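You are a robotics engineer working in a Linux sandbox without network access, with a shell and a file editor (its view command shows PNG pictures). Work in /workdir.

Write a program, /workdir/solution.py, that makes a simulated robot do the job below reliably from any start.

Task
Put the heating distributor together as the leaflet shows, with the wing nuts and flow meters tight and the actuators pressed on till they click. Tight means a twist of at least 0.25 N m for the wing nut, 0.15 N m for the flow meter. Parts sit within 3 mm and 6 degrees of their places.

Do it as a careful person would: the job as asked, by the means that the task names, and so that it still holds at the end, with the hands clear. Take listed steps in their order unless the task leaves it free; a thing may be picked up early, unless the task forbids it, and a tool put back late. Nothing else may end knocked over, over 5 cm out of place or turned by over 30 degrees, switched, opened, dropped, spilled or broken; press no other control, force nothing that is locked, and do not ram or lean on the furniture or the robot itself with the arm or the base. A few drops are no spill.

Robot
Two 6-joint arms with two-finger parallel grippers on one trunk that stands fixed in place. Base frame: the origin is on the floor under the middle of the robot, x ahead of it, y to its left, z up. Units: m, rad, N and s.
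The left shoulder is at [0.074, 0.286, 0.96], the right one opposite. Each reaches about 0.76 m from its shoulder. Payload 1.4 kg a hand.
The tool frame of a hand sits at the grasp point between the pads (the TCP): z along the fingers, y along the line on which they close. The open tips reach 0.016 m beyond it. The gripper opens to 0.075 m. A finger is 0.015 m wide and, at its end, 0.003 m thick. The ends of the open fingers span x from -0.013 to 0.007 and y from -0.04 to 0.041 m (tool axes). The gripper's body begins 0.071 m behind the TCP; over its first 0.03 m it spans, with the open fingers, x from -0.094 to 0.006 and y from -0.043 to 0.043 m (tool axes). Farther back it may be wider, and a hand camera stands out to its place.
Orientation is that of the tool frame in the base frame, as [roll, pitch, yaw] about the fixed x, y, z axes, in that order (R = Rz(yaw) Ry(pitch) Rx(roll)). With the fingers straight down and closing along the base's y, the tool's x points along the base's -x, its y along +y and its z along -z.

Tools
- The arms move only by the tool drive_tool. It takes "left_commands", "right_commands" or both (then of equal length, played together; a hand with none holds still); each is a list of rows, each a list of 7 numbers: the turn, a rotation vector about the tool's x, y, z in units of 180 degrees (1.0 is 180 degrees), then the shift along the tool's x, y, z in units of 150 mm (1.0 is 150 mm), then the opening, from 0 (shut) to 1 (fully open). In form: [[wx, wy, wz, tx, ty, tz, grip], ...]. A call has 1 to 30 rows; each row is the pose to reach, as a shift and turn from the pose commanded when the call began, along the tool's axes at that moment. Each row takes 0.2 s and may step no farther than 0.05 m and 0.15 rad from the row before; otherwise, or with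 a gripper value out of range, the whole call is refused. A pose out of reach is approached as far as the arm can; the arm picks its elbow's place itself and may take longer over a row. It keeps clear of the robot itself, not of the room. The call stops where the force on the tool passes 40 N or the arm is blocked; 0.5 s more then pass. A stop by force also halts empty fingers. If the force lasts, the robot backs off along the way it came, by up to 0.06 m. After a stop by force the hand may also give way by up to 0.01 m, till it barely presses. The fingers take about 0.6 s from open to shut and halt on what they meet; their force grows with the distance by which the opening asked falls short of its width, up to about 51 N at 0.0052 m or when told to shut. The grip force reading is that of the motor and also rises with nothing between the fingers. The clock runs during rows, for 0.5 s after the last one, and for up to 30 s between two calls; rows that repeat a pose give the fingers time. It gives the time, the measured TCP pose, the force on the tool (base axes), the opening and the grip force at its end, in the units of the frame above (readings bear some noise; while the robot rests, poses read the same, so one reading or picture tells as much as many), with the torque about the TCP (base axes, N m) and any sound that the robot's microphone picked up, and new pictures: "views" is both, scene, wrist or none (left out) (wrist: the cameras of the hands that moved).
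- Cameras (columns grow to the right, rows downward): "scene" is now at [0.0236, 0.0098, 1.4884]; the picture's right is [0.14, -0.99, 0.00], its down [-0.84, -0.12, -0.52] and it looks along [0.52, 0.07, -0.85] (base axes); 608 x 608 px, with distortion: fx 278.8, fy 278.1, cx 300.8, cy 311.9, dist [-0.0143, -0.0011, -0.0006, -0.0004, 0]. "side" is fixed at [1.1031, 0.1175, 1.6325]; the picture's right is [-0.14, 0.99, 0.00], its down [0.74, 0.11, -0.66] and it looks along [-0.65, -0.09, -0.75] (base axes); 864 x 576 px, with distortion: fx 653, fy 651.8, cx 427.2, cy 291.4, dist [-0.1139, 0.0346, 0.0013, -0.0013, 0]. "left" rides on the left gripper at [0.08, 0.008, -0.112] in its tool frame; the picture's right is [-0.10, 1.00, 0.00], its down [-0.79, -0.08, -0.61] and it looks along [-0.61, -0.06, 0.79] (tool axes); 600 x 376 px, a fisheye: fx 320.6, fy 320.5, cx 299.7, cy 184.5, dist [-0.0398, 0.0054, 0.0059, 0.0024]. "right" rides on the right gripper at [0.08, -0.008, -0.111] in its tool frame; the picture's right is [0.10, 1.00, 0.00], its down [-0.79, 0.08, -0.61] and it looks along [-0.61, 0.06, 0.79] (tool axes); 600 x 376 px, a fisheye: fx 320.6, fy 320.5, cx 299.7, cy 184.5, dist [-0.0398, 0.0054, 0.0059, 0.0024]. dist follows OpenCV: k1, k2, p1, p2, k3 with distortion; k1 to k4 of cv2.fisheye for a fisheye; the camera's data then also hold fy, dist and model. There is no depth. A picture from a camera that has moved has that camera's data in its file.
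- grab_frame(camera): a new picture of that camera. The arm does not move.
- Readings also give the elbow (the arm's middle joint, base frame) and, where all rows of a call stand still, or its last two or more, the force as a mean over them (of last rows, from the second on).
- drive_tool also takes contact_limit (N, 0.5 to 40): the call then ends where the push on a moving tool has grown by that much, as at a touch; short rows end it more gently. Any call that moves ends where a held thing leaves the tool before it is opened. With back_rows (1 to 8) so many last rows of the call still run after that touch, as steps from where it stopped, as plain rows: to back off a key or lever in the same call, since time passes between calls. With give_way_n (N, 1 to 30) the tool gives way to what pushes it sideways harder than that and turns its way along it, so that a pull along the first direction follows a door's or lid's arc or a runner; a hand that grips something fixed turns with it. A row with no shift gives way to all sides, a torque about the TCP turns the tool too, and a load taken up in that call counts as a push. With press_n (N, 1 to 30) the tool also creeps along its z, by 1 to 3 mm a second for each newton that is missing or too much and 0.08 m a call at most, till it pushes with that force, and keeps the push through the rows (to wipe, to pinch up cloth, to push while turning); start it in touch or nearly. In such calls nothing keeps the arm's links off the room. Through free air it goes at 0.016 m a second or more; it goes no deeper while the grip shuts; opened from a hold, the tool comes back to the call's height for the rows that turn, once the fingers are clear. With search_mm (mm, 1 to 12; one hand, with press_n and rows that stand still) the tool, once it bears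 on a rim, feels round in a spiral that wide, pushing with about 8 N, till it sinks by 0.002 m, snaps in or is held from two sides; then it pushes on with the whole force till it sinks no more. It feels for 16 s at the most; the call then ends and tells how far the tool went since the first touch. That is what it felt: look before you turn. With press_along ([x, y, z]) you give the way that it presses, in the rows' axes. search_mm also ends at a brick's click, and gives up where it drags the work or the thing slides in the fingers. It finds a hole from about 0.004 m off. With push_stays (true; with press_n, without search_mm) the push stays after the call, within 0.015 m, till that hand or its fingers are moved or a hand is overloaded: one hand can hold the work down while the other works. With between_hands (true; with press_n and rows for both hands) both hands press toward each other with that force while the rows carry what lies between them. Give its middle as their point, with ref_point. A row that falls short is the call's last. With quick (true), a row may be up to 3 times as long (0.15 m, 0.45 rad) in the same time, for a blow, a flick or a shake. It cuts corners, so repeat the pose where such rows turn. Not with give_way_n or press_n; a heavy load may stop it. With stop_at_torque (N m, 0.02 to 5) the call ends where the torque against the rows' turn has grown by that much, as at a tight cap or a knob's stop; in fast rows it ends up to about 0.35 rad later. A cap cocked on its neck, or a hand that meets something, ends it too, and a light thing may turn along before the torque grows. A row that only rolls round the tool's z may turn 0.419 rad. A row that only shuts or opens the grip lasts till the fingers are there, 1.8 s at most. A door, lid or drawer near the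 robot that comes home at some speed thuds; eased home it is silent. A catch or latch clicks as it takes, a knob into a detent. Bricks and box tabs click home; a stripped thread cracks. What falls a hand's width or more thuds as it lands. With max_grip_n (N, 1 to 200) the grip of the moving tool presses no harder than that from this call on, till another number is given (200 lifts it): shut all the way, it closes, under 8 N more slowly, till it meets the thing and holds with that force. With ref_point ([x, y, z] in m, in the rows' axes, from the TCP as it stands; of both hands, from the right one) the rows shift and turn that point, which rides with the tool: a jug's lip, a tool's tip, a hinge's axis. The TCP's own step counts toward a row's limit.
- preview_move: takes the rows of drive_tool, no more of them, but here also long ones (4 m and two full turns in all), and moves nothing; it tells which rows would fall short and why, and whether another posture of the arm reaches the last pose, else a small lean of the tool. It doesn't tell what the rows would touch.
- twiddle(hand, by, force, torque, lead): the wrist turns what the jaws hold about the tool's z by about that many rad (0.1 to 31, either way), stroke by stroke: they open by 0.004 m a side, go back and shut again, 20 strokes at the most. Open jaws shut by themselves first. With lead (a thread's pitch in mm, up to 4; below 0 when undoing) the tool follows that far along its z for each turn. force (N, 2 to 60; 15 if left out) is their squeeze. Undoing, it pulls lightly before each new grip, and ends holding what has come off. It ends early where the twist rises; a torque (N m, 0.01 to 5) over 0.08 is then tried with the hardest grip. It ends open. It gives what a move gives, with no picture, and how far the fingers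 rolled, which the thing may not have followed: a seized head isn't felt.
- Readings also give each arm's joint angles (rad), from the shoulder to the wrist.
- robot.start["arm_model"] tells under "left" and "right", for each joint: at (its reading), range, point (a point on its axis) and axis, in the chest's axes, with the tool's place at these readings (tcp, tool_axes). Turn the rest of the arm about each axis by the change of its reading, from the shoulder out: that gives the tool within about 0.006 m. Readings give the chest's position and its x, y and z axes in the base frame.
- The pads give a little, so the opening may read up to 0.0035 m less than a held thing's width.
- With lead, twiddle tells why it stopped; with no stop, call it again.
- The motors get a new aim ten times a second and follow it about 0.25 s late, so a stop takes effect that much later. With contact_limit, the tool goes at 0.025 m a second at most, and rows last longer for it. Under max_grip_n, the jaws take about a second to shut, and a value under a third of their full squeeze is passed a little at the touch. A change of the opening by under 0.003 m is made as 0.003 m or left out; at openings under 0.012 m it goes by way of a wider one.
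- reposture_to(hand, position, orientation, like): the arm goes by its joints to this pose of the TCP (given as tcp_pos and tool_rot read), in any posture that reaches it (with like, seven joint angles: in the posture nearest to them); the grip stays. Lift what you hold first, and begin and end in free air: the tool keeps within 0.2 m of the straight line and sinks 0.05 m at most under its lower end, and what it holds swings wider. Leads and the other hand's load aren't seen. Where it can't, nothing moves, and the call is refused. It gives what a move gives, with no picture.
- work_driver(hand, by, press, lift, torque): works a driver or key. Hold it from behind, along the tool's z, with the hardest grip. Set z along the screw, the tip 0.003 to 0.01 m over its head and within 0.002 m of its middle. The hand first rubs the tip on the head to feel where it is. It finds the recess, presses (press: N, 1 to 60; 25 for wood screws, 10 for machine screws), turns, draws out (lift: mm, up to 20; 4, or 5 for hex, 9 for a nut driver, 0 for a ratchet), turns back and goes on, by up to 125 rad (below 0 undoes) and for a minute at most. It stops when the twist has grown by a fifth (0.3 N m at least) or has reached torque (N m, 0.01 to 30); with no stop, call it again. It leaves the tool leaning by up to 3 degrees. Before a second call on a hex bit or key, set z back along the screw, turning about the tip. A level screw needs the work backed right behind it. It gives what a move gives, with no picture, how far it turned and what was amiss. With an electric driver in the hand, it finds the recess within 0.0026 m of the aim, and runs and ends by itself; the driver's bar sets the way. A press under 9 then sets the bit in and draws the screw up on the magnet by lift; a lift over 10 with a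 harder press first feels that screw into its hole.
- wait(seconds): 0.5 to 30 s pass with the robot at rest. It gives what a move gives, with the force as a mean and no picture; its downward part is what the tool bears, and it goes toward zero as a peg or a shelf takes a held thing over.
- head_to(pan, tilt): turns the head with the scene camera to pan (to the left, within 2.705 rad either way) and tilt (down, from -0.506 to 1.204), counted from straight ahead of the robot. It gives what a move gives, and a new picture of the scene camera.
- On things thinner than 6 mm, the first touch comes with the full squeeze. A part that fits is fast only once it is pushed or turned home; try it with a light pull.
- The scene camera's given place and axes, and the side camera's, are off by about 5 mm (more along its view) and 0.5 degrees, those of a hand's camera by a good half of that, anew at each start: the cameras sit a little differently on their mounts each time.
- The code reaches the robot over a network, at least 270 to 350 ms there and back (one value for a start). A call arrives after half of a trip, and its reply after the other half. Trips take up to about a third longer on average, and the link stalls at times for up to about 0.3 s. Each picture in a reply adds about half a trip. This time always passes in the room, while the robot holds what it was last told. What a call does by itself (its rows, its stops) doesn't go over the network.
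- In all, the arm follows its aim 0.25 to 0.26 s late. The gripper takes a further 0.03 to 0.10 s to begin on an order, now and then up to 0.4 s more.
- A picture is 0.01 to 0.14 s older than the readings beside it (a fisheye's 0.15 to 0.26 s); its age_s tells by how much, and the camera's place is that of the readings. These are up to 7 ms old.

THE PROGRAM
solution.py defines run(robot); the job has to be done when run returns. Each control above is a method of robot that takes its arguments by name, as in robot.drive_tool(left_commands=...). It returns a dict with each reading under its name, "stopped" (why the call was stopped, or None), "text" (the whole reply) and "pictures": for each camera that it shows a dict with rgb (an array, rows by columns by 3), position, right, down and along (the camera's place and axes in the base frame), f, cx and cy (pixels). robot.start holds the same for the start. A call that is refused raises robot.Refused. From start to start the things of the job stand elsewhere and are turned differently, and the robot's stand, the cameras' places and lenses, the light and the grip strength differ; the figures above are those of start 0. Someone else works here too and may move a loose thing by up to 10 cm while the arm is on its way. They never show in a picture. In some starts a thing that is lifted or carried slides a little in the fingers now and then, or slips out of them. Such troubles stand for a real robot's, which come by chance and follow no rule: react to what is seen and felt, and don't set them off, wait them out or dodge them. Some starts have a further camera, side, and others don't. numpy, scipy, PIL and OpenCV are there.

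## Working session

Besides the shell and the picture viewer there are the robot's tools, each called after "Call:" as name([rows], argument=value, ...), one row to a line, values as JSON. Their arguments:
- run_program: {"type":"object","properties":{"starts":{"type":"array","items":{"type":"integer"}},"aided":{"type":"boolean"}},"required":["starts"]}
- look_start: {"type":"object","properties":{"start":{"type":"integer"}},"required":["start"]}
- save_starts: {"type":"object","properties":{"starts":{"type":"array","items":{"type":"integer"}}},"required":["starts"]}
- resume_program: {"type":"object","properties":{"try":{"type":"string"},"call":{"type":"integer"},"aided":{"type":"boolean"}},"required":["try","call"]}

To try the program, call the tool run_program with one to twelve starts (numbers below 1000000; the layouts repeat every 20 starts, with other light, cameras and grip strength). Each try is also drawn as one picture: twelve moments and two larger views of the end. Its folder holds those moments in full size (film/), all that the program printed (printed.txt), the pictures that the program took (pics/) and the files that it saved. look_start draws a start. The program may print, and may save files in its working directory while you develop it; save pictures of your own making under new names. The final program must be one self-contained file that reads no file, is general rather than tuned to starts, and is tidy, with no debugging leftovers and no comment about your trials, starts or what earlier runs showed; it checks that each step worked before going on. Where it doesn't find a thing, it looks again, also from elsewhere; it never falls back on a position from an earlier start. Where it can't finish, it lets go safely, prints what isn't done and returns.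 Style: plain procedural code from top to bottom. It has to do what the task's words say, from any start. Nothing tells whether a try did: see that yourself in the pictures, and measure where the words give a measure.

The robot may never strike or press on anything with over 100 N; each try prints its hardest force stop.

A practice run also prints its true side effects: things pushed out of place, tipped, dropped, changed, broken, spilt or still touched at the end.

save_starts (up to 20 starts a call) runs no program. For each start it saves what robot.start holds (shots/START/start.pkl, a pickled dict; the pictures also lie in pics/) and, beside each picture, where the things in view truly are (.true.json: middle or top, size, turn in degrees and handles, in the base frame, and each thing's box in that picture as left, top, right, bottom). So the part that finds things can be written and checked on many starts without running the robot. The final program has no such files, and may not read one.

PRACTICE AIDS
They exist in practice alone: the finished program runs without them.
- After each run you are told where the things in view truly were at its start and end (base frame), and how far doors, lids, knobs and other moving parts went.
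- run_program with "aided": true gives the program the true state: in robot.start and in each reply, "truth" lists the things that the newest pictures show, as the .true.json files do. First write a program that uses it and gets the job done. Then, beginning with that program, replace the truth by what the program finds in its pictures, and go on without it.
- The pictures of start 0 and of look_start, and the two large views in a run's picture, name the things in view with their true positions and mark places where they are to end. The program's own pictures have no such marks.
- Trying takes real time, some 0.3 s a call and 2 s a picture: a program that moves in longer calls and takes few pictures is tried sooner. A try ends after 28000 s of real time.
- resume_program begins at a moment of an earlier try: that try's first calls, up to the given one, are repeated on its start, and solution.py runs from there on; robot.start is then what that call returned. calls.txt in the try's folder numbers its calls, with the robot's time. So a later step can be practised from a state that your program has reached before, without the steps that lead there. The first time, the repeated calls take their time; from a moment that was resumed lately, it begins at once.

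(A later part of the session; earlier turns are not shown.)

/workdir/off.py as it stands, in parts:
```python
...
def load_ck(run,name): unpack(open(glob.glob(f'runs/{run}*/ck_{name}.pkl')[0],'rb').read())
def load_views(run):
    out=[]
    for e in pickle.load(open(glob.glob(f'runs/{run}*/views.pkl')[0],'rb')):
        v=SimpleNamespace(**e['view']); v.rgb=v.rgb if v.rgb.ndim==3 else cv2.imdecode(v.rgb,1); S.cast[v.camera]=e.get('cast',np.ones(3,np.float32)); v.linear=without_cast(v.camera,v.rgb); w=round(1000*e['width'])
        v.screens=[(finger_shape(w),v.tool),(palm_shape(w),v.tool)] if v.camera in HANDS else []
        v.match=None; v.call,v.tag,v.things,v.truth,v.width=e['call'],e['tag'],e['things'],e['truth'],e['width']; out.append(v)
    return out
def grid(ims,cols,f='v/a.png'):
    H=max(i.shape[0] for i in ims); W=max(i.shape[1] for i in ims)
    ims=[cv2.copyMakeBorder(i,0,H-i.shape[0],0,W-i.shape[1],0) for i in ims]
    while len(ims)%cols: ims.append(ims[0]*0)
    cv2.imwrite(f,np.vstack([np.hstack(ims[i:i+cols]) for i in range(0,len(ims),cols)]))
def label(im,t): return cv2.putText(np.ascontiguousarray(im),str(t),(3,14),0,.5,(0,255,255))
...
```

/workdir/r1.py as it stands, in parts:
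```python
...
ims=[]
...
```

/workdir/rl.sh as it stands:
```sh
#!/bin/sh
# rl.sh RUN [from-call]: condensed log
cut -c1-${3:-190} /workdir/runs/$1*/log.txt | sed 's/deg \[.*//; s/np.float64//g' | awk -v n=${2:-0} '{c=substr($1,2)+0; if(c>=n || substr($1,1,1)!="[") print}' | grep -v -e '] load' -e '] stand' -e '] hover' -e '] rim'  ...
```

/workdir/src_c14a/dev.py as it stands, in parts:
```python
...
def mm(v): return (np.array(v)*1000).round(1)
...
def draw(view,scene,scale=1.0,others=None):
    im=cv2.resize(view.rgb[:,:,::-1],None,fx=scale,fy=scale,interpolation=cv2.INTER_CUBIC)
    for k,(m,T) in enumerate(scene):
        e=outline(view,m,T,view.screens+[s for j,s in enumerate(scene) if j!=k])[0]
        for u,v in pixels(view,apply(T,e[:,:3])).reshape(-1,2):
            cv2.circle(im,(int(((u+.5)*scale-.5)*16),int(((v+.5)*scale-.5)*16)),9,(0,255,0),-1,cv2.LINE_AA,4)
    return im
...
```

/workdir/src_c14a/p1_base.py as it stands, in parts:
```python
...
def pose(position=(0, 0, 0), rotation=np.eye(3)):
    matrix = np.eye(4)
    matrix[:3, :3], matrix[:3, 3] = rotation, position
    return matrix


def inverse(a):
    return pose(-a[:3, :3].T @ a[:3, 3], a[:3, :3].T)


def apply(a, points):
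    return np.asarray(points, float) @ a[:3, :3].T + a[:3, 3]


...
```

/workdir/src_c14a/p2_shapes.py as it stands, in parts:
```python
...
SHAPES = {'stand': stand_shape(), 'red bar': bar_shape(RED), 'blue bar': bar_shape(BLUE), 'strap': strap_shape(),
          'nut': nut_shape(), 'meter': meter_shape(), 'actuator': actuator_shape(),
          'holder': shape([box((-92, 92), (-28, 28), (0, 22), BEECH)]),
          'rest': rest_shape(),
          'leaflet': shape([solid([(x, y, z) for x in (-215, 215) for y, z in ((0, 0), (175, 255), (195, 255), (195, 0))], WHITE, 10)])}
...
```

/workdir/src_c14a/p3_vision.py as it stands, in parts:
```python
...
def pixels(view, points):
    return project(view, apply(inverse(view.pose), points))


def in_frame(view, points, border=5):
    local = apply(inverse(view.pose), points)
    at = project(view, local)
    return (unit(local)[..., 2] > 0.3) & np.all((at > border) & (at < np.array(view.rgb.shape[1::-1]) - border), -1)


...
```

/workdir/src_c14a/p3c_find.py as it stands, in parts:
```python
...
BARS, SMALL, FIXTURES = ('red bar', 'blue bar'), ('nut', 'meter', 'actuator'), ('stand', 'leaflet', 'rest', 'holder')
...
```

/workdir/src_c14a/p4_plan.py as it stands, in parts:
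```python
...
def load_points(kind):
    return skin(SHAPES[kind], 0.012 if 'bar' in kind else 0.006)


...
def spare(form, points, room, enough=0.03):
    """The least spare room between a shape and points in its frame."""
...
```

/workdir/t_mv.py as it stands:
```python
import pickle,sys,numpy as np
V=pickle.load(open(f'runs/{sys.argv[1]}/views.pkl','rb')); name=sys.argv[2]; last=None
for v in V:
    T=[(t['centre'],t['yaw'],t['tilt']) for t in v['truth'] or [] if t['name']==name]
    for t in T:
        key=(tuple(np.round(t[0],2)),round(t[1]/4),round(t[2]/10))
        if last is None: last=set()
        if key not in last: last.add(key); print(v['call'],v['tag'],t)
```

```bash
cd /workdir && ./rl.sh 055_start606 0 170 | sed -n '/DONE nut/,$p' | grep -v -e '] rest' -e 'lower' -e 'stroke' | awk '/locate/{ if($5+0<0.5 && n++>3) next} {print}' | head -90
```

```text
[397 t1132] DONE nut ([0.529, 0.329, 0.841], 60.0, 0)
[397 t1132] checkpoint nut1
[399 t1137] stock: gone nut [ 0.312  -0.0359  0.7483] ([0.276, 0.276, 0.751], -55.0, 180)
[402 t1148] locate nut 0.00 -0.20 0 0 [ 0.  -0.  -0.1] mm [-0.1  0.  -0. ] deg
[404 t1154] locate nut 0.00 -0.20 0 0 [ 0.  -0.  -0.1] mm [-0.1  0.  -0. ] deg
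[410 t1176] locate nut 0.00 0.05 0 1 [ 0.3 -0.2  0. ] mm [ 0.   0.  -0.2] deg
[412 t1182] locate nut 0.06 0.14 1 1 [ 0.2 -1.  -0.1] mm [ 0.   0.  -0.2] deg
[435 t1270] locate nut 0.74 0.40 28 3 [-1.   0.8 -0.7] mm [0.2 0.2 0.9] deg
[435 t1270] plan nut left 2  0.041 [ 3.  9. 19.]  30/68 -> 33/10 [ 0.3375 -0.0244  0.744 ] 10.9
[440 t1290] track nut 0.00 -0.10 0 shown 0.00 3 [ 0.1  0.6 -0.2] mm [-0.  -0.1 -0.2] deg
[442 t1293] track nut 0.67 -0.13 2 shown 0.00 3 [ 0.2 -0.9  0.4] mm [0.1 0.1 0.1] deg
[444 t1296] track nut 0.33 -0.06 2 shown 0.07 3 [-0.3 -1.   0.3] mm [0.1 0.1 0.5] deg
[452 t1308] at grasp [ 0.1  0.2 -0.2] mm [-0.   0.2  0. ] deg
[453 t1312] closed 0.0394 5.3 ([-1.0, 0.1, 0.2], [-0.02, -0.08, 0.0])
[461 t1332] laid ([0.276, 0.276, 0.751], -55.0, 180)
[473 t1380] locate nut 0.73 -0.06 8 1 [4.4 2.9 0.4] mm [-0.   0.1 -0.8] deg
[491 t1447] locate nut 0.88 0.06 7 1 [-0.5  1.   2.7] mm [-0.  -0.  -2.2] deg
[491 t1447] locate nut 0.63 0.31 22 1 [ 0.6 -0.1  0.5] mm [ 0.  -0.  -2.8] deg
[493 t1452] locate nut 1.00 0.05 4 2 [0.4 1.1 0.4] mm [-0.  -0.   0.4] deg
[500 t1482] locate nut 0.52 0.41 50 2 [-0.2 -2.3 -1.5] mm [-2.5 -0.9  2.8] deg
[504 t1500] locate nut 0.86 0.23 12 1 [1.3 1.3 0.3] mm [-0.  -0.  -0.8] deg
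[504 t1500] locate nut 0.68 0.07 19 0 [0.2 1.2 1.7] mm [-0.  -0.   0.9] deg
[518 t1562] locate nut 0.67 0.11 10 1 [2.9 0.1 2. ] mm [-0.   0.1 -0.8] deg
[524 t1592] locate nut 0.77 0.23 23 1 [ 0.8 -0.7 -2.6] mm [-0.  -0.   0.3] deg
[524 t1592] locate nut 0.58 0.24 21 1 [ 2.  -3.1 -1. ] mm [0.  0.  0.3] deg
[528 t1608] locate nut 0.62 0.20 51 4 [-3.  -0.8 -0.8] mm [ 0.7 -0.3  2.5] deg
[537 t1656] locate nut 1.00 0.40 6 1 [0.2 0.1 0.2] mm [-0.  0.  0.] deg
[537 t1656] locate nut 0.50 0.39 3 4 [-0.1 -0.  -1.6] mm [-0.   0.   0.2] deg
[541 t1670] locate nut 0.60 0.11 25 2 [-0.9 -0.1  0.7] mm [ 0.1  0.1 -0.8] deg
[552 t1714] locate nut 0.71 0.22 17 1 [ 1.5  0.6 -1.1] mm [ 0.  -0.  -0.6] deg
[561 t1752] locate nut 0.80 0.35 24 4 [-1.9  0.1  2.7] mm [ 0.2 -0.  -0.2] deg
[561 t1752] plan nut right 2  0.041 [-2.  8. 16.]  10/28 -> 53/90 [ 0.3356 -0.0225  0.744 ] 9.7
[565 t1771] track nut 0.00 -0.21 0 shown 1.00 4 [0. 0. 0.] mm [-0.  0.  0.] deg
[565 t1771] SETBACK the nut is not where it was 
[568 t1781] stock: gone actuator [0.3366 0.08   0.76  ] ([0.351, 0.006, 0.76], 154.0, 90)
[568 t1781] stock: gone nut [ 0.3191 -0.0467  0.7482] ([0.276, 0.276, 0.751], -55.0, 180)
[571 t1791] locate actuator 0.97 0.90 102 0 [-21.8 -89.    0.9] mm [  0.3   0.1 -97.7] deg
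[573 t1798] locate actuator 0.85 0.79 109 0 [-0.6  0.3  0.2] mm [ 0.2 -0.1 -0. ] deg
[578 t1816] locate nut 0.79 0.40 26 0 [26.7 36.   0.7] mm [-1.1 17.1  5.2] deg
[583 t1834] locate nut 0.86 -0.13 6 0 [ 2.2 -0.  -0.6] mm [-0.   0.  -1.1] deg
[583 t1834] plan nut left 3 rough 0.041 [ 0.  9. 11.]  6/32 -> 6/32 [0.3492 0.0947 0.7483] 19.9
[588 t1856] track nut 0.00 -0.12 0 shown 0.07 0 [0. 0. 0.] mm [0. 0. 0.] deg
[590 t1859] track nut 0.00 -0.14 0 shown 0.07 0 [0. 0. 0.] mm [0. 0. 0.] deg
[598 t1871] track nut 0.50 -0.13 4 shown 0.00 0 [-0.1 -0.   0. ] mm [-0.  -0.   0.1] deg
[606 t1883] at grasp [ 0.7  0.1 -0.5] mm [ 0.2 -0.3 -0.2] deg
[607 t1887] closed 0.0417 19.0 ([1.1, -2.1, 1.3], [0.0, -0.05, -0.01])
[608 t1887]    >> drive_tool {} stopped in row 8 (left hand): the held thing left the tool; the commanded pose is now the measured one | 
[609 t1890] SETBACK the nut slipped from the fingers 
[628 t1952] locate nut 0.81 -0.06 13 1 [3.3 0.2 0.4] mm [-0.   0.1  0.8] deg
[646 t2017] locate nut 0.51 0.41 49 2 [-0.9 -1.6 -0.4] mm [-2.4 -0.8  2.7] deg
[648 t2024] locate nut 0.57 -0.04 16 4 [ 1.2 -1.6  2.1] mm [ 0.6 -0.1  2.8] deg
[654 t2048] locate nut 0.52 0.34 17 1 [ 0.7  0.4 -0.4] mm [ 0.   0.  -0.4] deg
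[654 t2048] locate nut 0.51 0.29 38 3 [ 1.  -1.3 -0.8] mm [ 0.3  0.7 -3. ] deg
[663 t2086] locate nut 0.66 0.41 25 4 [-7.2 -5.6  0.6] mm [ 12.7 -12.  -32.5] deg
[663 t2086] plan nut left 3 rough 0.025 [ 4. 19. 10.]  29/12 -> 29/12 [0.3753 0.1308 0.7482] 28.4
[667 t2114] track nut 0.53 0.07 17 shown 0.21 4 [-0.6 -0.7 -0.2] mm [ 0.2  0.1 -0.8] deg
[669 t2117] track nut 0.25 0.04 3 shown 0.07 4 [ 0.9 -0.8  0.1] mm [-0.1 -0.   0.2] deg
[672 t2122] at grasp [-0.1  0.2 -0.2] mm [ 0.3 -0.2  0.3] deg
[673 t2126] closed 0.0031 8.2 ([-0.2, 1.7, 1.0], [-0.01, 0.01, 0.0])
[680 t2143] laid ([0.276, 0.276, 0.751], -55.0, 180)
[690 t2180] locate nut 1.00 -0.06 1 1 [ 0.3 -0.5 -0. ] mm [0.  0.  0.4] deg
[704 t2231] locate nut 0.50 0.59 22 4 [ 1.  -1.1 -3.3] mm [ 22.3 -23.4   7.6] deg
[704 t2231] plan nut left 2  0.041 [-3.  9. 19.]  30/68 -> 33/10 [0.3675 0.1756 0.744 ] 10.8
[706 t2238] track nut 0.08 0.07 9 shown 1.00 4 [ 1.9 -0.4  0.2] mm [ 0.1 -0.  -0.7] deg
[706 t2238] SETBACK the nut is not where it was 
[710 t2253] stock: gone actuator [0.3506 0.0064 0.7612] ([0.398, 0.154, 0.76], -45.0, 90)
[719 t2286] locate nut 0.75 -0.05 9 1 [3.5 0.3 0.4] mm [-0.   0.1  0.7] deg
[721 t2294] locate nut 0.50 0.04 1 1 [0.4 0.7 0.1] mm [-0.   0.  -0.4] deg
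[734 t2339] locate nut 0.58 0.09 14 1 [1.  0.5 0.8] mm [-0.   0.   0.1] deg
[738 t2351] locate nut 0.70 -0.01 14 4 [ 1.3 -0.4  3.2] mm [-0.6 -0.  -0.8] deg
[752 t2405] locate nut 0.63 0.24 27 2 [-1.   1.3  0.2] mm [-0.1 -0.1 -1.5] deg
[756 t2422] locate nut 0.71 0.37 24 3 [-83.1 -47.2 -18.2] mm [  -1.2  -23.3 -149.9] deg
[768 t2466] locate actuator 0.96 0.75 107 0 [-9.1  0.6  1.1] mm [  0.4  -0.2 -12.5] deg
[768 t2466] plan nut left 2  0.041 [ 2.  7. 22.]  50/87 -> 27/13 [0.37   0.0574 0.742 ] 10.1
[770 t2473] track nut 0.75 0.28 18 shown 0.57 3 [ 11.  -19.8  11.4] mm [  -0.8   -0.9 -111.4] deg
[770 t2473] SETBACK the nut does not lie as expected 
[771 t2473]    >> drive_tool {} None | 
[793 t2545] locate nut 0.88 -0.06 14 1 [ 3.2 -0.4  0.4] mm [-0.   0.1  1.1] deg
[795 t2552] locate nut 1.00 0.02 6 1 [1.2 0.5 0.1] mm [-0.   0.  -0.2] deg
[807 t2597] locate nut 0.67 0.40 6 2 [0.8 0.4 0.3] mm [ 0.  -0.2  0.2] deg
[807 t2597] locate nut 0.61 0.29 20 2 [ 3.  -1.  -1.2] mm [ 0.1  0.1 -0.1] deg
[813 t2617] locate nut 0.60 -0.02 24 4 [-0.2  1.2  2.7] mm [ 0.9 -0.1  3.6] deg
[815 t2625] locate nut 0.53 0.46 18 4 [ 0.4  2.3 -2.4] mm [ 0.1 -0.1 -0.6] deg
[815 t2625] locate nut 0.52 0.46 55 1 [ 1.   0.1 -0.7] mm [-0.   0.  -3.8] deg
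[818 t2636] locate nut 0.51 -0.03 29 3 [ 0.2 -3.5  4.4] mm [ 0.1  0.1 -0.7] deg
[824 t2656] locate nut 0.77 0.31 10 3 [-0.4  2.2 -1.6] mm [-0.   0.  -1.1] deg
[832 t2688] locate nut 0.50 0.22 11 0 [-2.3  0.6 -1.9] mm [ 0.  -0.  -1.7] deg
[836 t2704] locate nut 0.76 0.08 22 0 [-0.9  1.6  1.9] mm [-0.  -0.  -1.4] deg
[838 t2710] locate nut 1.00 0.12 3 3 [ 2.3 -0.7  0.7] mm [0.  0.1 0.5] deg
[838 t2710] locate nut 0.67 0.03 2 2 [0.  0.  3.7] mm [-0. -0.  0.] deg
```

```bash
cd /workdir && ./rl.sh 055_start606 0 170 | sed -n '1,/DONE nut/p' | grep -e nut -e SETBACK -e '>>' -e closed -e 'at grasp' -e laid | grep -v stroke | tail -42; grep -n "'nut'" -B1 -A8 src/p2_shapes.py | cut -c1-170 | head -50
```

```text
[256 t679] track nut 0.75 0.77 87 shown 1.00 0 [-1.4 -1.2 -1.1] mm [0.  0.1 0.7] deg
[264 t692] at grasp [ 1.2  0.9 -1.5] mm [0.2 0.7 0.1] deg
[265 t695] closed 0.0415 4.9 ([-3.8, -0.6, 1.5], [0.07, -0.07, -0.01])
[272 t713] laid ([0.362, 0.169, 0.751], 125.0, 0)
[276 t733] locate nut 0.83 0.73 88 1 [ -5.9 -10.6  -0.2] mm [   0.4    0.2 -175.9] deg
[276 t733] plan nut left 1  0.016 [-0.  0. 18.]  15/53 -> 15/53 [0.5304 0.3303 0.839 ] 4.1
[278 t738] track nut 0.70 0.75 65 shown 1.00 1 [-0.7 -2.2  0.5] mm [ 0. -0.  1.] deg
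[280 t741] track nut 0.62 0.73 56 shown 1.00 1 [-1.3 -2.3  0.9] mm [ 0.1 -0.1  1.1] deg
[282 t745] at grasp [-0.5  0.2 -1.3] mm [ 0.1  0.2 -0.2] deg
[283 t747] closed 0.0158 49.9 ([0.6, -0.2, -0.3], [0.07, 0.0, 0.02])
[297 t770] PECK nut 0 [-0. -0.] [ 0.2 -0.1] True -8.5 ('true', array([-0.2,  0.3, 18.5]), (139.0, 0))
[312 t803] STROKE nut 0.0 36 0.0162 0.0151 twist 0.09 stiff 0 az -85.9 astray [ 0.6  0.7 -2.1] 
[317 t823] STROKE nut 180.0 18 0.0153 0.0153 twist 0.09 stiff 0 az 4.200000000000003 astray [-2.   0.5  2. ] 
[318 t828] STROKE nut 180.0 36 0.0153 0.0153 twist 0.1 stiff 0 az -85.9 astray [-1.8  0.6  1.9] 
[323 t848] STROKE nut 360.0 18 0.0153 0.0153 twist 0.1 stiff 0 az 4.299999999999997 astray [-1.   0.1  1.5] 
[324 t853] STROKE nut 360.0 36 0.0153 0.0153 twist 0.1 stiff 0 az -86.1 astray [-1.2  0.6  1.4] 
[329 t873] STROKE nut 540.0 18 0.0153 0.0153 twist 0.08 stiff 0 az 4.299999999999997 astray [-1.1  0.3  1.2] 
[330 t878] STROKE nut 540.0 36 0.0153 0.0155 twist 0.09 stiff 0 az -86.1 astray [-1.3  0.6  0.8] 
[335 t898] STROKE nut 720.0 18 0.0153 0.0153 twist 0.08 stiff 0 az 4.299999999999997 astray [-1.7  0.1  2. ] 
[336 t903] STROKE nut 720.0 36 0.0153 0.0153 twist 0.12 stiff 0 az -85.9 astray [-2.1  0.3  1.7] 
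[341 t924] STROKE nut 900.0 18 0.0155 0.0155 twist 0.14 stiff 0 az 4.5 astray [-0.9  0.3  2.1] 
[342 t929] STROKE nut 900.0 36 0.0155 0.0155 twist 0.07 stiff 0 az -85.6 astray [-1.1  0.5  1.6] 
[347 t949] STROKE nut 1080.0 18 0.0153 0.0155 twist 0.11 stiff 0 az 4.200000000000003 astray [-0.5  0.3  1.5] 
[348 t954] STROKE nut 1080.0 36 0.0153 0.0155 twist 0.09 stiff 0 az -86.0 astray [-0.4  0.8  1.1] 
[353 t974] STROKE nut 1260.0 18 0.0155 0.0155 twist 0.1 stiff 0 az 4.200000000000003 astray [-1.4  0.3  2.2] 
[354 t979] STROKE nut 1260.0 36 0.0155 0.0155 twist 0.08 stiff 0 az -85.8 astray [-1.6  0.5  1.4] 
[359 t999] STROKE nut 1440.0 18 0.0153 0.0153 twist 0.09 stiff 0 az 4.0 astray [-1.3  0.3  1.1] 
[360 t1003] STROKE nut 1440.0 36 0.0153 0.0155 twist 0.11 stiff 0 az -85.8 astray [-1.7  0.4  0.7] 
[365 t1023] STROKE nut 1620.0 18 0.0153 0.0153 twist 0.09 stiff 0 az 4.200000000000003 astray [-1.   0.3  0.6] 
[366 t1028] STROKE nut 1620.0 36 0.0153 0.0153 twist 0.07 stiff 0 az -85.7 astray [-1.   0.8 -0. ] 
[371 t1048] STROKE nut 1800.0 18 0.0153 0.0153 twist 0.09 stiff 0 az 4.299999999999997 astray [-2.   0.2  2.2] 
[372 t1053] STROKE nut 1800.0 36 0.0153 0.0153 twist 0.13 stiff 0 az -86.1 astray [-2.   0.8  1.6] 
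[377 t1072] STROKE nut 1980.0 12 0.0153 0.0153 twist 0.1 stiff 0 az 34.3 astray [-1.2 -0.   0.9] 
[378 t1076] STROKE nut 1980.0 24 0.0153 0.0153 twist 0.09 stiff 0 az -26.0 astray [-2.   0.5 -0.3] 
[379 t1079] STROKE nut 1980.0 36 0.0153 0.0153 twist 0.11 stiff 0 az -86.1 astray [-1.5  0.7  0.8] 
[384 t1098] STROKE nut 2160.0 12 0.0153 0.0153 twist 0.08 stiff 0 az 34.2 astray [-1.1 -0.1  1.2] 
[385 t1102] STROKE nut 2160.0 24 0.0153 0.0153 twist 0.08 stiff 0 az -26.0 astray [-1.1  0.2  0.6] 
[386 t1105] STROKE nut 2160.0 36 0.0153 0.0155 twist 0.33 stiff 0 az -84.5 astray [-1.2  0.6  0.7] 
[392 t1122] STROKE nut 2340.0 4 0.0148 0.0148 twist 0.45 stiff 2 az 76.1 astray [-0.1  0.1  1.3] 
[393 t1124] STROKE nut 2340.0 8 0.0148 0.015 twist 0.61 stiff 2 az 57.19999999999999 astray [0.1 0.1 1.1] 
[394 t1126] STROKE nut 2340.0 12 0.0148 0.015 twist 0.78 stiff 2 az 38.5 astray [0.  0.1 0.9] 
[397 t1132] DONE nut ([0.529, 0.329, 0.841], 60.0, 0)
139-SHAPES = {'stand': stand_shape(), 'red bar': bar_shape(RED), 'blue bar': bar_shape(BLUE), 'strap': strap_shape(),
140:          'nut': nut_shape(), 'meter': meter_shape(), 'actuator': actuator_shape(),
141-          'holder': shape([box((-92, 92), (-28, 28), (0, 22), BEECH)]),
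142-          'rest': rest_shape(),
143-          'leaflet': shape([solid([(x, y, z) for x in (-215, 215) for y, z in ((0, 0), (175, 255), (195, 255), (195, 0))], WHITE, 10)])}
144-TRUNK = shape([box((-80, 145), (-445, 445), (815, 875), HAND, 0), box((-70, 70), (-70, 70), (0, 1500), HAND, 0)])
145-
146-
147-class Thing:
148-    """Something on the table. `seen`: from how far a hand last saw it. `place`: its pose on its base, once there."""
```

```bash
cd /workdir && ./rl.sh 055_start602 0 170 | grep -e 'plan ' -e SETBACK -e '>>' -e PECK -e DONE -e stock -e laid -e 'rim at' | grep -v 'stroke plan' | sed 's/array//g' | sed -n '8,110p'; grep -h 'rim at' runs/055_start602/log.txt | cut -c1-120
```

```text
[148 t377] PECK blue bar 0 [-0. -0.] [-0.2 -0.7] True -10.9 ('true', ([-16.7,   0.8,   6. ]), (98.0, 1))
[154 t386] DONE blue bar ([0.607, 0.196, 0.804], 98.0, 0)
[156 t394] plan strap left 1  0.022 [ 0.  3. 21.] [0.  0.3] 20/58 -> 20/57 [0.5337 0.309  0.8128] 4.2
[182 t443] PECK strap 0 [-0. -0.] [-0. -0.] True -6.7 ('true', ([ 0.4,  2.4, 21.5]), (-81.0, 2))
[189 t455] DONE strap ([0.535, 0.308, 0.822], -81.0, 0)
[191 t462] plan strap left 1  0.022 [ 0. -0. 20.] [0.  0.2] 36/73 -> 35/73 [0.5641 0.1016 0.8121] 6.0
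[211 t502] PECK strap 0 [-0. -0.] [-0.2  0.1] True -6.6 ('true', ([ 0.1,  0.6, 22.5]), (98.0, 2))
[218 t514] DONE strap ([0.566, 0.101, 0.822], 99.0, 0)
[221 t523] plan nut right 3  0.041 [ 0.  9. 10.]  30/68 -> 30/68 [ 0.4    -0.1506  0.7483] 15.5
[237 t554]    >> drive_tool {} stopped in row 5 (right hand): the held thing left the tool; the commanded pose is now the measured one | 
[238 t556] SETBACK the nut slipped from the fingers 
[244 t574] plan nut right 3  0.041 [ 0. 10.  6.]  25/63 -> 25/63 [0.4    0.0906 0.7517] 17.3
[265 t624] laid ([0.4, 0.102, 0.747], -154.0, 118)
[271 t642] plan nut left 2  0.041 [-0.  7. 22.]  50/88 -> 26/12 [0.3687 0.1777 0.742 ] 9.7
[273 t650] SETBACK the nut does not lie as expected 
[275 t658] plan nut left 2  0.041 [-0. 13. 16.]  50/88 -> 39/4 [0.3675 0.1756 0.744 ] 10.3
[296 t705] laid ([0.37, 0.174, 0.751], 150.0, 0)
[298 t711] plan nut left 1  0.016 [-2.  0. 19.]  20/58 -> 20/58 [0.5341 0.3084 0.8379] 4.1
[315 t742] PECK nut 0 [-0. -0.] [ 0.2 -0.3] True -8.7 ('true', ([ 0.2,  1.4, 18.5]), (175.0, 0))
[412 t1066] DONE nut ([0.534, 0.309, 0.841], 66.0, 0)
[414 t1071] plan nut right 2  0.041 [-2.  8. 20.]  40/78 -> 36/6 [0.3977 0.1413 0.742 ] 12.4
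[426 t1096]    >> drive_tool {} stopped in row 5 (right hand): the held thing left the tool; the commanded pose is now the measured one | 
[427 t1099] SETBACK the nut slipped from the fingers 
[431 t1109] stock: gone nut [ 0.6072 -0.2216  0.7483] ([0.597, -0.234, 0.748], -96.0, 90)
[433 t1118] plan nut right 2  0.041 [-3.  9. 19.]  30/68 -> 33/10 [0.3656 0.1425 0.744 ] 12.1
[452 t1164] laid ([0.36, 0.141, 0.751], 65.0, 0)
[458 t1188] plan nut left 1  0.016 [-4.  0. 18.]  30/68 -> 30/67 [0.5638 0.1012 0.8369] 6.0
[481 t1230] PECK nut 0 [-0. -0.] [-0.2 -0.4] False -1.2 ('true', ([-1.2, -1.2, 26.5]), (-21.0, 0))
[487 t1239] PECK nut 1 [-1.2 -1.8] [-1.  -1.3] False -0.1 ('true', ([-1.2, -1.2, 25.5]), (-21.0, 1))
[497 t1253] PECK nut 2 [0.6 0.9] [0.3 0.7] True -7.1 ('true', ([-0.1, -0.4, 18.5]), (-22.0, 0))
[623 t1667] DONE nut ([0.565, 0.101, 0.841], -99.0, 0)
[626 t1682] plan meter right 2  0.026 [ 0.  6. 27.]  5/33 -> 5/33 [ 0.4    -0.172   0.7531] 9.0
[643 t1722] laid ([0.396, -0.141, 0.753], 0.0, 90)
[645 t1728] plan meter left 1  0.026 [-0.  7. 32.]  40/78 -> 50/13 [0.5029 0.1454 0.8306] 4.1
[690 t1811] PECK meter 0 [-0. -0.] [-0.2  0.2] True -2.4 ('true', ([-0.4, -0.4, 39. ]), (-116.0, 2))
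[751 t1994] DONE meter ([0.503, 0.147, 0.857], -116.0, 0)
[753 t2001] plan meter left 2  0.026 [-0.  8. 27.]  10/48 -> 10/48 [0.4    0.068  0.7531] 8.6
[772 t2043] laid ([0.398, 0.105, 0.753], 180.0, 90)
[774 t2049] plan meter left 1  0.026 [-0.  6. 33.]  50/88 -> 40/4 [0.4898 0.2453 0.8314] 4.2
[807 t2110] PECK meter 0 [-0. -0.] [-0.2  0.4] False -2.3 ('true', ([-0.3,  0.7, 40. ]), (87.0, 1))
[813 t2118] PECK meter 1 [ 1.2 -0.3] [ 1.3 -0.6] True -4.4 ('true', ([ 0.7,  0.6, 37. ]), (87.0, 0))
[869 t2296] DONE meter ([0.489, 0.246, 0.857], 87.0, 0)
[872 t2305] plan meter left 2  0.026 [ 0.  7. 26.]  0/38 -> 0/38 [0.416  0.1277 0.7531] 13.3
[889 t2346] laid ([0.401, 0.104, 0.753], -30.0, 90)
[891 t2352] plan meter left 1  0.026 [ 0.  7. 31.]  35/4 -> 55/92 [0.4956 0.1967 0.8294] 8.8
[918 t2402] PECK meter 0 [-0. -0.] [-0.3 -0.2] False 5.3 ('true', ([ 0.8, -9.6, 42. ]), (-166.0, 2))
[929 t2418] PECK meter 1 [-0.3  1.2] [-0.4  1. ] False 3.7 ('true', ([-0. , -1.4, 40. ]), (-167.0, 1))
[939 t2433] PECK meter 2 [ 0.6 -1.2] [ 0.8 -1.5] False 5.4 ('true', ([  1.7, -10.7,  42. ]), (-166.0, 2))
[959 t2461] PECK meter 3 [0.9 0.3] [1.1 0.5] False 4.0 ('true', ([-0.2, -2.4, 41. ]), (-166.0, 2))
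[968 t2474] PECK meter 4 [-0.6  2.4] [-0.8  2.5] False 0.7 ('true', ([ 0.1, -0.4, 37. ]), (-166.0, 0))
[984 t2497] PECK meter 5 [-0.6 -1.5] [-0.4 -2. ] False 4.1 ('true', ([  0.6, -11.6,  42. ]), (-167.0, 2))
[993 t2510] PECK meter 6 [-1.5  0.3] [-2.   0.2] False 4.5 ('true', ([-2.1, -9.2, 42. ]), (-166.0, 2))
[1009 t2533] PECK meter 7 [0.6 1.8] [0.8 1.8] False 1.0 ('true', ([ 0.1, -0.4, 37. ]), (-168.0, 0))
[1029 t2562] PECK meter 8 [ 0.9 -3. ] [ 1.4 -5.7] False 4.8 ('true', ([  3.4, -13. ,  42. ]), (-167.0, 1))
[1049 t2590] PECK meter 9 [ 0.9 -3. ] [ 1.2 -3. ] False 4.6 ('true', ([  1.6, -11.7,  42. ]), (-167.0, 2))
[1067 t2616] PECK meter 10 [ 0.6 -0.6] [ 0.3 -0.6] False 4.9 ('true', ([-0.1, -9.4, 42. ]), (-167.0, 2))
[1075 t2628] PECK meter 11 [-1.5  1.5] [-1.7  1.5] False 0.5 ('true', ([ 0.3,  0.6, 37. ]), (-167.0, 0))
[1085 t2642] PECK meter 12 [-1.2 -0.9] [-0.8 -1.1] False 5.2 ('true', ([ -1.6, -12.3,  42. ]), (-167.0, 2))
[1099 t2662] PECK meter 13 [ 1.8 -0.9] [ 1.9 -1. ] False 4.7 ('true', ([ 2.8, -9.9, 42. ]), (-167.0, 2))
[1109 t2677] PECK meter 14 [-0.9  3.9] [-0.4  3.8] False 0.3 ('true', ([ 0.3,  0.6, 37. ]), (-168.0, 0))
[1129 t2705] PECK meter 15 [-0.  -3.6] [-0.3 -4.2] False 5.2 ('true', ([  0.7, -10.6,  42. ]), (-168.0, 2))
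[1148 t2733] PECK meter 16 [-1.8  3.9] [-1.8  4.1] False 0.4 ('true', ([ 0.1, -0.4, 37. ]), (-167.0, 0))
[1157 t2746] PECK meter 17 [-0.   1.5] [-0.2  1.7] False 2.4 ('true', ([ 0.1, -0.4, 39. ]), (-167.0, 1))
[1158 t2748] SETBACK the meter does not go into its seat 
[1164 t2765] laid ([0.406, 0.14, 0.753], -29.0, 90)
[1169 t2782] plan meter left 1  0.026 [ 0.  7. 31.]  35/4 -> 55/93 [0.4958 0.1959 0.8304] 8.9
[1198 t2838] PECK meter 0 [-0. -0.] [-0.4 -0. ] False 3.4 ('true', ([-1.2, -2.2, 41. ]), (162.0, 0))
[1209 t2853] PECK meter 1 [0.6 1.2] [0.9 1.3] False 0.6 ('true', ([ 0.1, -0.4, 37. ]), (162.0, 0))
[1218 t2866] PECK meter 2 [-0.  -1.5] [ 0.1 -1.5] False 3.6 ('true', ([ -3.4, -11. ,  42. ]), (162.0, 3))
[1228 t2881] PECK meter 3 [-0.3  1.5] [-0.6  1.8] False 0.6 ('true', ([ 0.1, -0.4, 37. ]), (163.0, 0))
[1238 t2895] PECK meter 4 [ 0.9 -0. ] [1.2 0.4] False 2.9 ('true', ([-0. , -1.4, 40. ]), (162.0, 0))
[1250 t2912] PECK meter 5 [-1.2 -1.5] [-1.1 -1.3] False 4.6 ('true', ([ -4.4, -10.9,  42. ]), (162.0, 3))
[1260 t2927] PECK meter 6 [-0.6 -3. ] [-0.3 -3.4] False 4.5 ('true', ([ -4.8, -13.8,  42. ]), (162.0, 3))
[1268 t2938] PECK meter 7 [0.6 3. ] [0.7 2.9] False 0.4 ('true', ([ 0.1, -0.4, 37. ]), (162.0, 0))
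[1283 t2960] PECK meter 8 [ 0.6 -0.6] [ 0.6 -1.8] False 4.4 ('true', ([ 0.7, -3.5, 42. ]), (162.0, 1))
[1292 t2973] PECK meter 9 [-0.6  0.6] [-0.5  0.9] False 1.3 ('true', ([ 0.1, -0.4, 37. ]), (162.0, 0))
[1307 t2994] PECK meter 10 [ 0.9 -0.6] [ 0.8 -1. ] False 4.6 ('true', ([ -3.3, -10. ,  42. ]), (163.0, 4))
[1317 t3009] PECK meter 11 [-1.5 -2.7] [-1.6 -2.4] False 4.9 ('true', ([ -6.6, -12.6,  42. ]), (163.0, 4))
[1325 t3020] PECK meter 12 [-1.5 -0. ] [-1.1 -0.1] False 3.8 ('true', ([-2. , -1.1, 41. ]), (163.0, 1))
[1335 t3035] PECK meter 13 [1.2 4.2] [1.1 4.5] False 0.7 ('true', ([ 0.1, -0.4, 37. ]), (163.0, 0))
[1344 t3048] PECK meter 14 [1.8 2.1] [1.7 1.7] False 1.1 ('true', ([ 0.1, -0.4, 37. ]), (163.0, 0))
[1356 t3066] PECK meter 15 [-1.2 -4.5] [-0.1 -0.3] False 0.7 ('true', ([ 0.1, -0.4, 38. ]), (163.0, 1))
[1368 t3084] PECK meter 16 [-1.2 -4.5] [ 0.  -0.2] False 0.8 ('true', ([-0. , -1.4, 38. ]), (163.0, 1))
[1380 t3102] PECK meter 17 [-1.2 -4.5] [0.1 0.1] False 0.8 ('true', ([-0. , -1.4, 38. ]), (163.0, 1))
[1381 t3105] SETBACK the meter does not go into its seat 
[1388 t3124] laid ([0.412, 0.137, 0.753], -30.0, 90)
[1393 t3142] plan meter left 1  0.026 [ 0.  7. 31.]  35/4 -> 55/92 [0.4956 0.196  0.8298] 8.8
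[1418 t3192] PECK meter 0 [-0. -0.] [0.1 0.4] False 0.7 ('true', ([ 0.1, -0.4, 37. ]), (148.0, 0))
[1427 t3205] PECK meter 1 [-0.  -1.2] [ 0.2 -1.5] False 5.1 ('true', ([-0.2, -2.4, 42. ]), (147.0, 1))
[1437 t3219] PECK meter 2 [-0.   1.8] [0.1 1.7] False 0.6 ('true', ([ 0.1, -0.4, 37. ]), (147.0, 0))
[1457 t3248] PECK meter 3 [-0.9 -0.3] [-1.1 -1.3] False 4.2 ('true', ([-3., -8., 42.]), (148.0, 2))
[1465 t3259] PECK meter 4 [ 0.9 -0.3] [ 1.  -0.7] False 3.7 ('true', ([-0. , -1.4, 41. ]), (148.0, 1))
[1480 t3281] PECK meter 5 [-1.2  0.6] [-1.   0.9] False 0.2 ('true', ([ 0.3,  0.6, 37. ]), (148.0, 0))
[1496 t3304] PECK meter 6 [-0. -3.] [ 0.2 -2.6] False 4.3 ('true', ([ -2.4, -11.1,  42. ]), (148.0, 3))
[1509 t3323] PECK meter 7 [-0.  3.] [-0.4  3.1] False 0.3 ('true', ([ 0.3,  0.6, 37. ]), (148.0, 0))
[1522 t3341] PECK meter 8 [1.2 0.9] [1.2 0.9] False 0.7 ('true', ([ 0.3,  0.6, 37. ]), (148.0, 0))
[1531 t3354] PECK meter 9 [-0.6 -0.3] [-1.1 -0.6] False 4.6 ('true', ([-2. , -1.1, 41. ]), (148.0, 1))
[1551 t3383] PECK meter 10 [0.9 2.7] [0.1 1.6] False 0.2 ('true', ([ 0.3,  0.6, 37. ]), (149.0, 0))
[1566 t3405] PECK meter 11 [-0.  -3.9] [-0.8 -5.5] False 4.1 ('true', ([-1.1, -9.3, 42. ]), (148.0, 4))
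[1582 t3428] PECK meter 12 [-0.3 -3.6] [-0.3 -3.5] False 4.2 ('true', ([-3.1, -9. , 42. ]), (148.0, 4))
[1599 t3453] PECK meter 13 [1.2 3. ] [1.5 3.5] False 0.4 ('true', ([ 0.1, -0.4, 37. ]), (149.0, 0))
[1609 t3467] PECK meter 14 [ 1.5 -2.1] [ 1.3 -2.2] False 4.0 ('true', ([-0.2, -2.4, 41. ]), (149.0, 1))
[1624 t3489] PECK meter 15 [-1.5  2.1] [-1.8  2. ] False 3.0 ('true', ([-1. , -1.2, 40. ]), (149.0, 1))
[675 t1790] rim at 3.1 ([0.495, 0.144, 0.867], -117.0, 3)
[797 t2096] rim at 3.5 ([0.483, 0.243, 0.867], 88.0, 5)
[910 t2391] rim at -4.9 ([0.496, 0.196, 0.862], -167.0, 0)
[1189 t2826] rim at -4.6 ([0.496, 0.196, 0.862], 163.0, 0)
[1411 t3182] rim at -4.6 ([0.496, 0.196, 0.862], 148.0, 0)
[1708 t3655] rim at -0.1 ([0.489, 0.194, 0.867], -153.0, 1)
```

```bash
cd /workdir && python3 t_mv.py 055_start606 'wing nut' 2>&1 | head -20 | cut -c1-200; ./rl.sh 055_start606 0 150 | sed -n '1,/STROKE/p' | grep -e nut -e SETBACK -e '>>' -e aside -e laid -e 'plan '| head -50; grep -n "def nut_shape" -A8 src/p2_shapes.py
```

```text
7 head ([0.324, -0.21, 0.748], 127.0, 90)
7 head ([0.294, 0.172, 0.748], -27.0, 90)
208 stock ([0.276, 0.276, 0.751], -55.0, 180)
276 inspect ([0.362, 0.169, 0.751], 125.0, 0)
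285 held ([0.358, 0.169, 0.785], 126.0, 1)
287 hover ([0.528, 0.336, 0.877], 140.0, 1)
292 hover ([0.531, 0.328, 0.864], 139.0, 1)
308 stroke ([0.529, 0.329, 0.848], 139.0, 0)
399 stock ([0.529, 0.329, 0.841], 60.0, 0)
[43 t141] locate nut 0.80 0.81 93 0 [-3.7 -5.6 -0. ] mm [-0.  -0.1  0.6] deg
[51 t168] locate nut 0.90 0.81 104 0 [-2.5 -1.8  0.7] mm [-0.2  0.  -2.2] deg
[55 t180] aside meter right True [ 0.354  -0.1277  0.7531]
[69 t225] laid ([0.37, -0.102, 0.753], -30.0, 90)
[74 t239] plan red bar left 1  0.027 [ 0.  2. 36.]  24/62 -> 25/63 [0.5926 0.2292 0.807 ] 9.5
[98 t289] plan blue bar left 1  0.034 [-8.  0.  6.]  5/43 -> 5/43 [0.4834 0.2219 0.8076] 4.1
[124 t342] plan strap left 1  0.022 [ 0.  4. 21.] [0.  0.2] 10/48 -> 10/48 [0.5289 0.3309 0.8151] 4.1
[152 t399] plan strap left 1  0.022 [ 0.  3. 21.] [0.  0.3] 21/58 -> 20/58 [0.5452 0.1212 0.8135] 4.5
[185 t467] plan nut left 2  0.041 [ 0.  8. 16.]  10/28 -> 51/89 [0.3656 0.2175 0.744 ] 9.5
[188 t479] track nut 0.85 0.77 99 shown 1.00 0 [-1.3 -1.   0.6] mm [-0.2  0.2 -0.2] deg
[190 t482] track nut 0.87 0.78 101 shown 1.00 0 [-1.  -0.5  0.9] mm [-0.2  0.   0.1] deg
[194 t487] track nut 0.79 0.73 92 shown 1.00 0 [-1.2 -0.1  1. ] mm [-0.2  0.1 -0.4] deg
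[203 t503]    >> drive_tool {} stopped in row 15 (left hand): the held thing left the tool; the commanded pose is now the measured one | heard: thud
[204 t509] SETBACK the nut slipped from the fingers 
[208 t519] stock: gone nut [0.3258 0.2039 0.7483] ([0.276, 0.276, 0.751], -55.0, 180)
[210 t528] locate nut 0.00 -0.20 0 0 [0. 0. 0.] mm [0. 0. 0.] deg
[212 t534] locate nut 0.00 -0.20 0 0 [0. 0. 0.] mm [0. 0. 0.] deg
[217 t554] locate nut 1.00 -0.08 10 1 [ 4.4 -1.8  0.3] mm [0.  0.  0.5] deg
[219 t560] locate nut 0.53 0.02 9 1 [3.9 0.9 0.3] mm [-0.  -0.   0.8] deg
[222 t571] locate nut 0.50 -0.09 6 1 [-1.  -2.7  0.2] mm [ 0.  -0.   0.3] deg
[227 t588] locate nut 0.18 0.18 20 4 [-3.6 -0.  -1.2] mm [-0.  -0.   0.2] deg
[229 t595] locate nut 0.04 0.14 5 4 [1.6 0.3 0.4] mm [ 0.1  0.1 -0.5] deg
[231 t602] locate nut 0.28 0.41 30 0 [ 0.2 -0.9  0.1] mm [ 0.  -0.  -0.7] deg
[233 t610] locate nut 0.10 0.16 11 0 [ 5.8 -0.6  1.5] mm [ 0.   0.  -0.1] deg
[238 t629] locate nut 0.41 0.44 37 4 [ 0.9 -0.2  0.1] mm [ 0.6 -0.5 -2.9] deg
[238 t629] locate nut 0.31 0.22 29 2 [-0.4 -0.8 -2.8] mm [-0.1 -0.1  0.4] deg
[240 t637] locate nut 0.38 0.18 31 2 [-0.9 -0.3 -3.9] mm [-0.7 -0.4  1.2] deg
[240 t637] locate nut 0.15 0.31 9 4 [ 1.   0.4 -3.3] mm [ 0.4  0.1 -0.6] deg
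[242 t646] locate nut 0.64 0.39 23 0 [17.7 -2.  -1.5] mm [ -0.   -0.1 144.1] deg
[242 t646] plan nut right 2  0.041 [ 0.  8. 17.]  15/23 -> 46/84 [0.3656 0.1775 0.744 ] 9.8
[246 t665] track nut 0.87 0.74 102 shown 1.00 0 [-2.4 -0.8 -0.5] mm [-0.1  0.3  0.5] deg
[248 t668] track nut 0.79 0.79 92 shown 1.00 0 [-1.9 -0.5 -0.9] mm [0.  0.2 0.3] deg
[256 t679] track nut 0.75 0.77 87 shown 1.00 0 [-1.4 -1.2 -1.1] mm [0.  0.1 0.7] deg
[272 t713] laid ([0.362, 0.169, 0.751], 125.0, 0)
[276 t733] locate nut 0.83 0.73 88 1 [ -5.9 -10.6  -0.2] mm [   0.4    0.2 -175.9] deg
[276 t733] plan nut left 1  0.016 [-0.  0. 18.]  15/53 -> 15/53 [0.5304 0.3303 0.839 ] 4.1
[278 t738] track nut 0.70 0.75 65 shown 1.00 1 [-0.7 -2.2  0.5] mm [ 0. -0.  1.] deg
[280 t741] track nut 0.62 0.73 56 shown 1.00 1 [-1.3 -2.3  0.9] mm [ 0.1 -0.1  1.1] deg
[297 t770] PECK nut 0 [-0. -0.] [ 0.2 -0.1] True -8.5 ('true', array([-0.2,  0.3, 18.5]), (139.0, 0))
[303 t781] stroke plan nut left 180.0 ['8/', '8/', '8/', '8/', '8/', '8/', '8/', '8/', '8/', '8/'] 0.0
[312 t803] STROKE nut 0.0 36 0.0162 0.0151 twist 0.09 stiff 0 az -85.9 astray [ 0.6  0.7 -2.1] 
101:def nut_shape():
102-    """Like the other small parts: origin in the middle of the underside, axis along z. Wings along x."""
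103-    outline = [(7, 2.3), (17.3, 7.8), (20.7, 16.5), (17.7, 21.2), (12, 20.2), (6, 9.5)]
104-    wings = [solid([(side * x, y, z) for x, z in outline for y in (-2.1, 2.1)], STEEL, 1.2) for side in (-1, 1)]
105-    return shape([rod([(8.2, 0), (8.2, 9.2)], STEEL, pitch=1.5)] + wings)
106-
107-
108-def meter_shape():
109-    return shape([rod([(5.9, 0), (6.8, 1), (6.8, 11)], BRASS, sides=14), rod([(11.6, 11), (11.6, 16)], BRASS, sides=12),
```

```bash
cd /workdir && cat > t.py <<'E'
exec(open("off.py").read())
load_ck('055_start606','nut1')
vs=load_views('055_start606'); ims=[]
def crop(v,P,r=60,f=2.5):
    im=draw(v,[(SHAPES[k],T) for k,T in v.things if k in SMALL]); u,w=pixels(v,P[None])[0].astype(int)
    return label(cv2.resize(cv2.copyMakeBorder(im,r,r,r,r,0)[max(0,w):w+2*r,max(0,u):u+2*r],None,fx=f,fy=f,interpolation=cv2.INTER_CUBIC),'%d %s'%(v.call,v.tag))
for v in vs:
    if v.call in (435,578,663,756,433):
        T=[T for k,T in v.things if k=='nut' and T[2,3]<.8][0]
        print(v.call,T[:3,3],[(k,mm(spare(SHAPES[k],apply(inverse(U)@T,load_points('nut')),np.zeros(len(load_points('nut')))))) for k,U in v.things if U is not T and np.linalg.norm(U[:3,3]-T[:3,3])<.15])
        ims.append(crop(v,T[:3,3]))
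P=np.array([.276,.276,.751]); good=[v for v in vs if v.call>204 and v.camera!='scene' and in_frame(v,P[None])[0] and np.linalg.norm(v.pose[:3,3]-P)<.33]
print([v.call for v in good])
ims+=[crop(v,P) for v in good[:7]]+[crop(v,P,20,7.5) for v in vs if v.call==208]
grid(ims,6)
E
OMP_NUM_THREADS=1 python3 t.py 2>&1 | cut -c1-260 | head
```

```text
578 [ 0.346  -0.0213  0.7489] [('holder', np.float64(30.0)), ('actuator', np.float64(-6.3)), ('meter', np.float64(30.0)), ('meter', np.float64(30.0))]
[212, 219, 412, 426, 428, 640, 642, 644, 684, 695, 697, 701, 715, 728, 730, 732, 781, 784, 789, 791, 805, 905, 907, 935, 937, 951, 1009, 1014, 1016, 1020, 1022, 1076, 1078, 1092, 1159, 1161, 1250, 1252, 1266, 1283, 1285, 1331, 1333]
```

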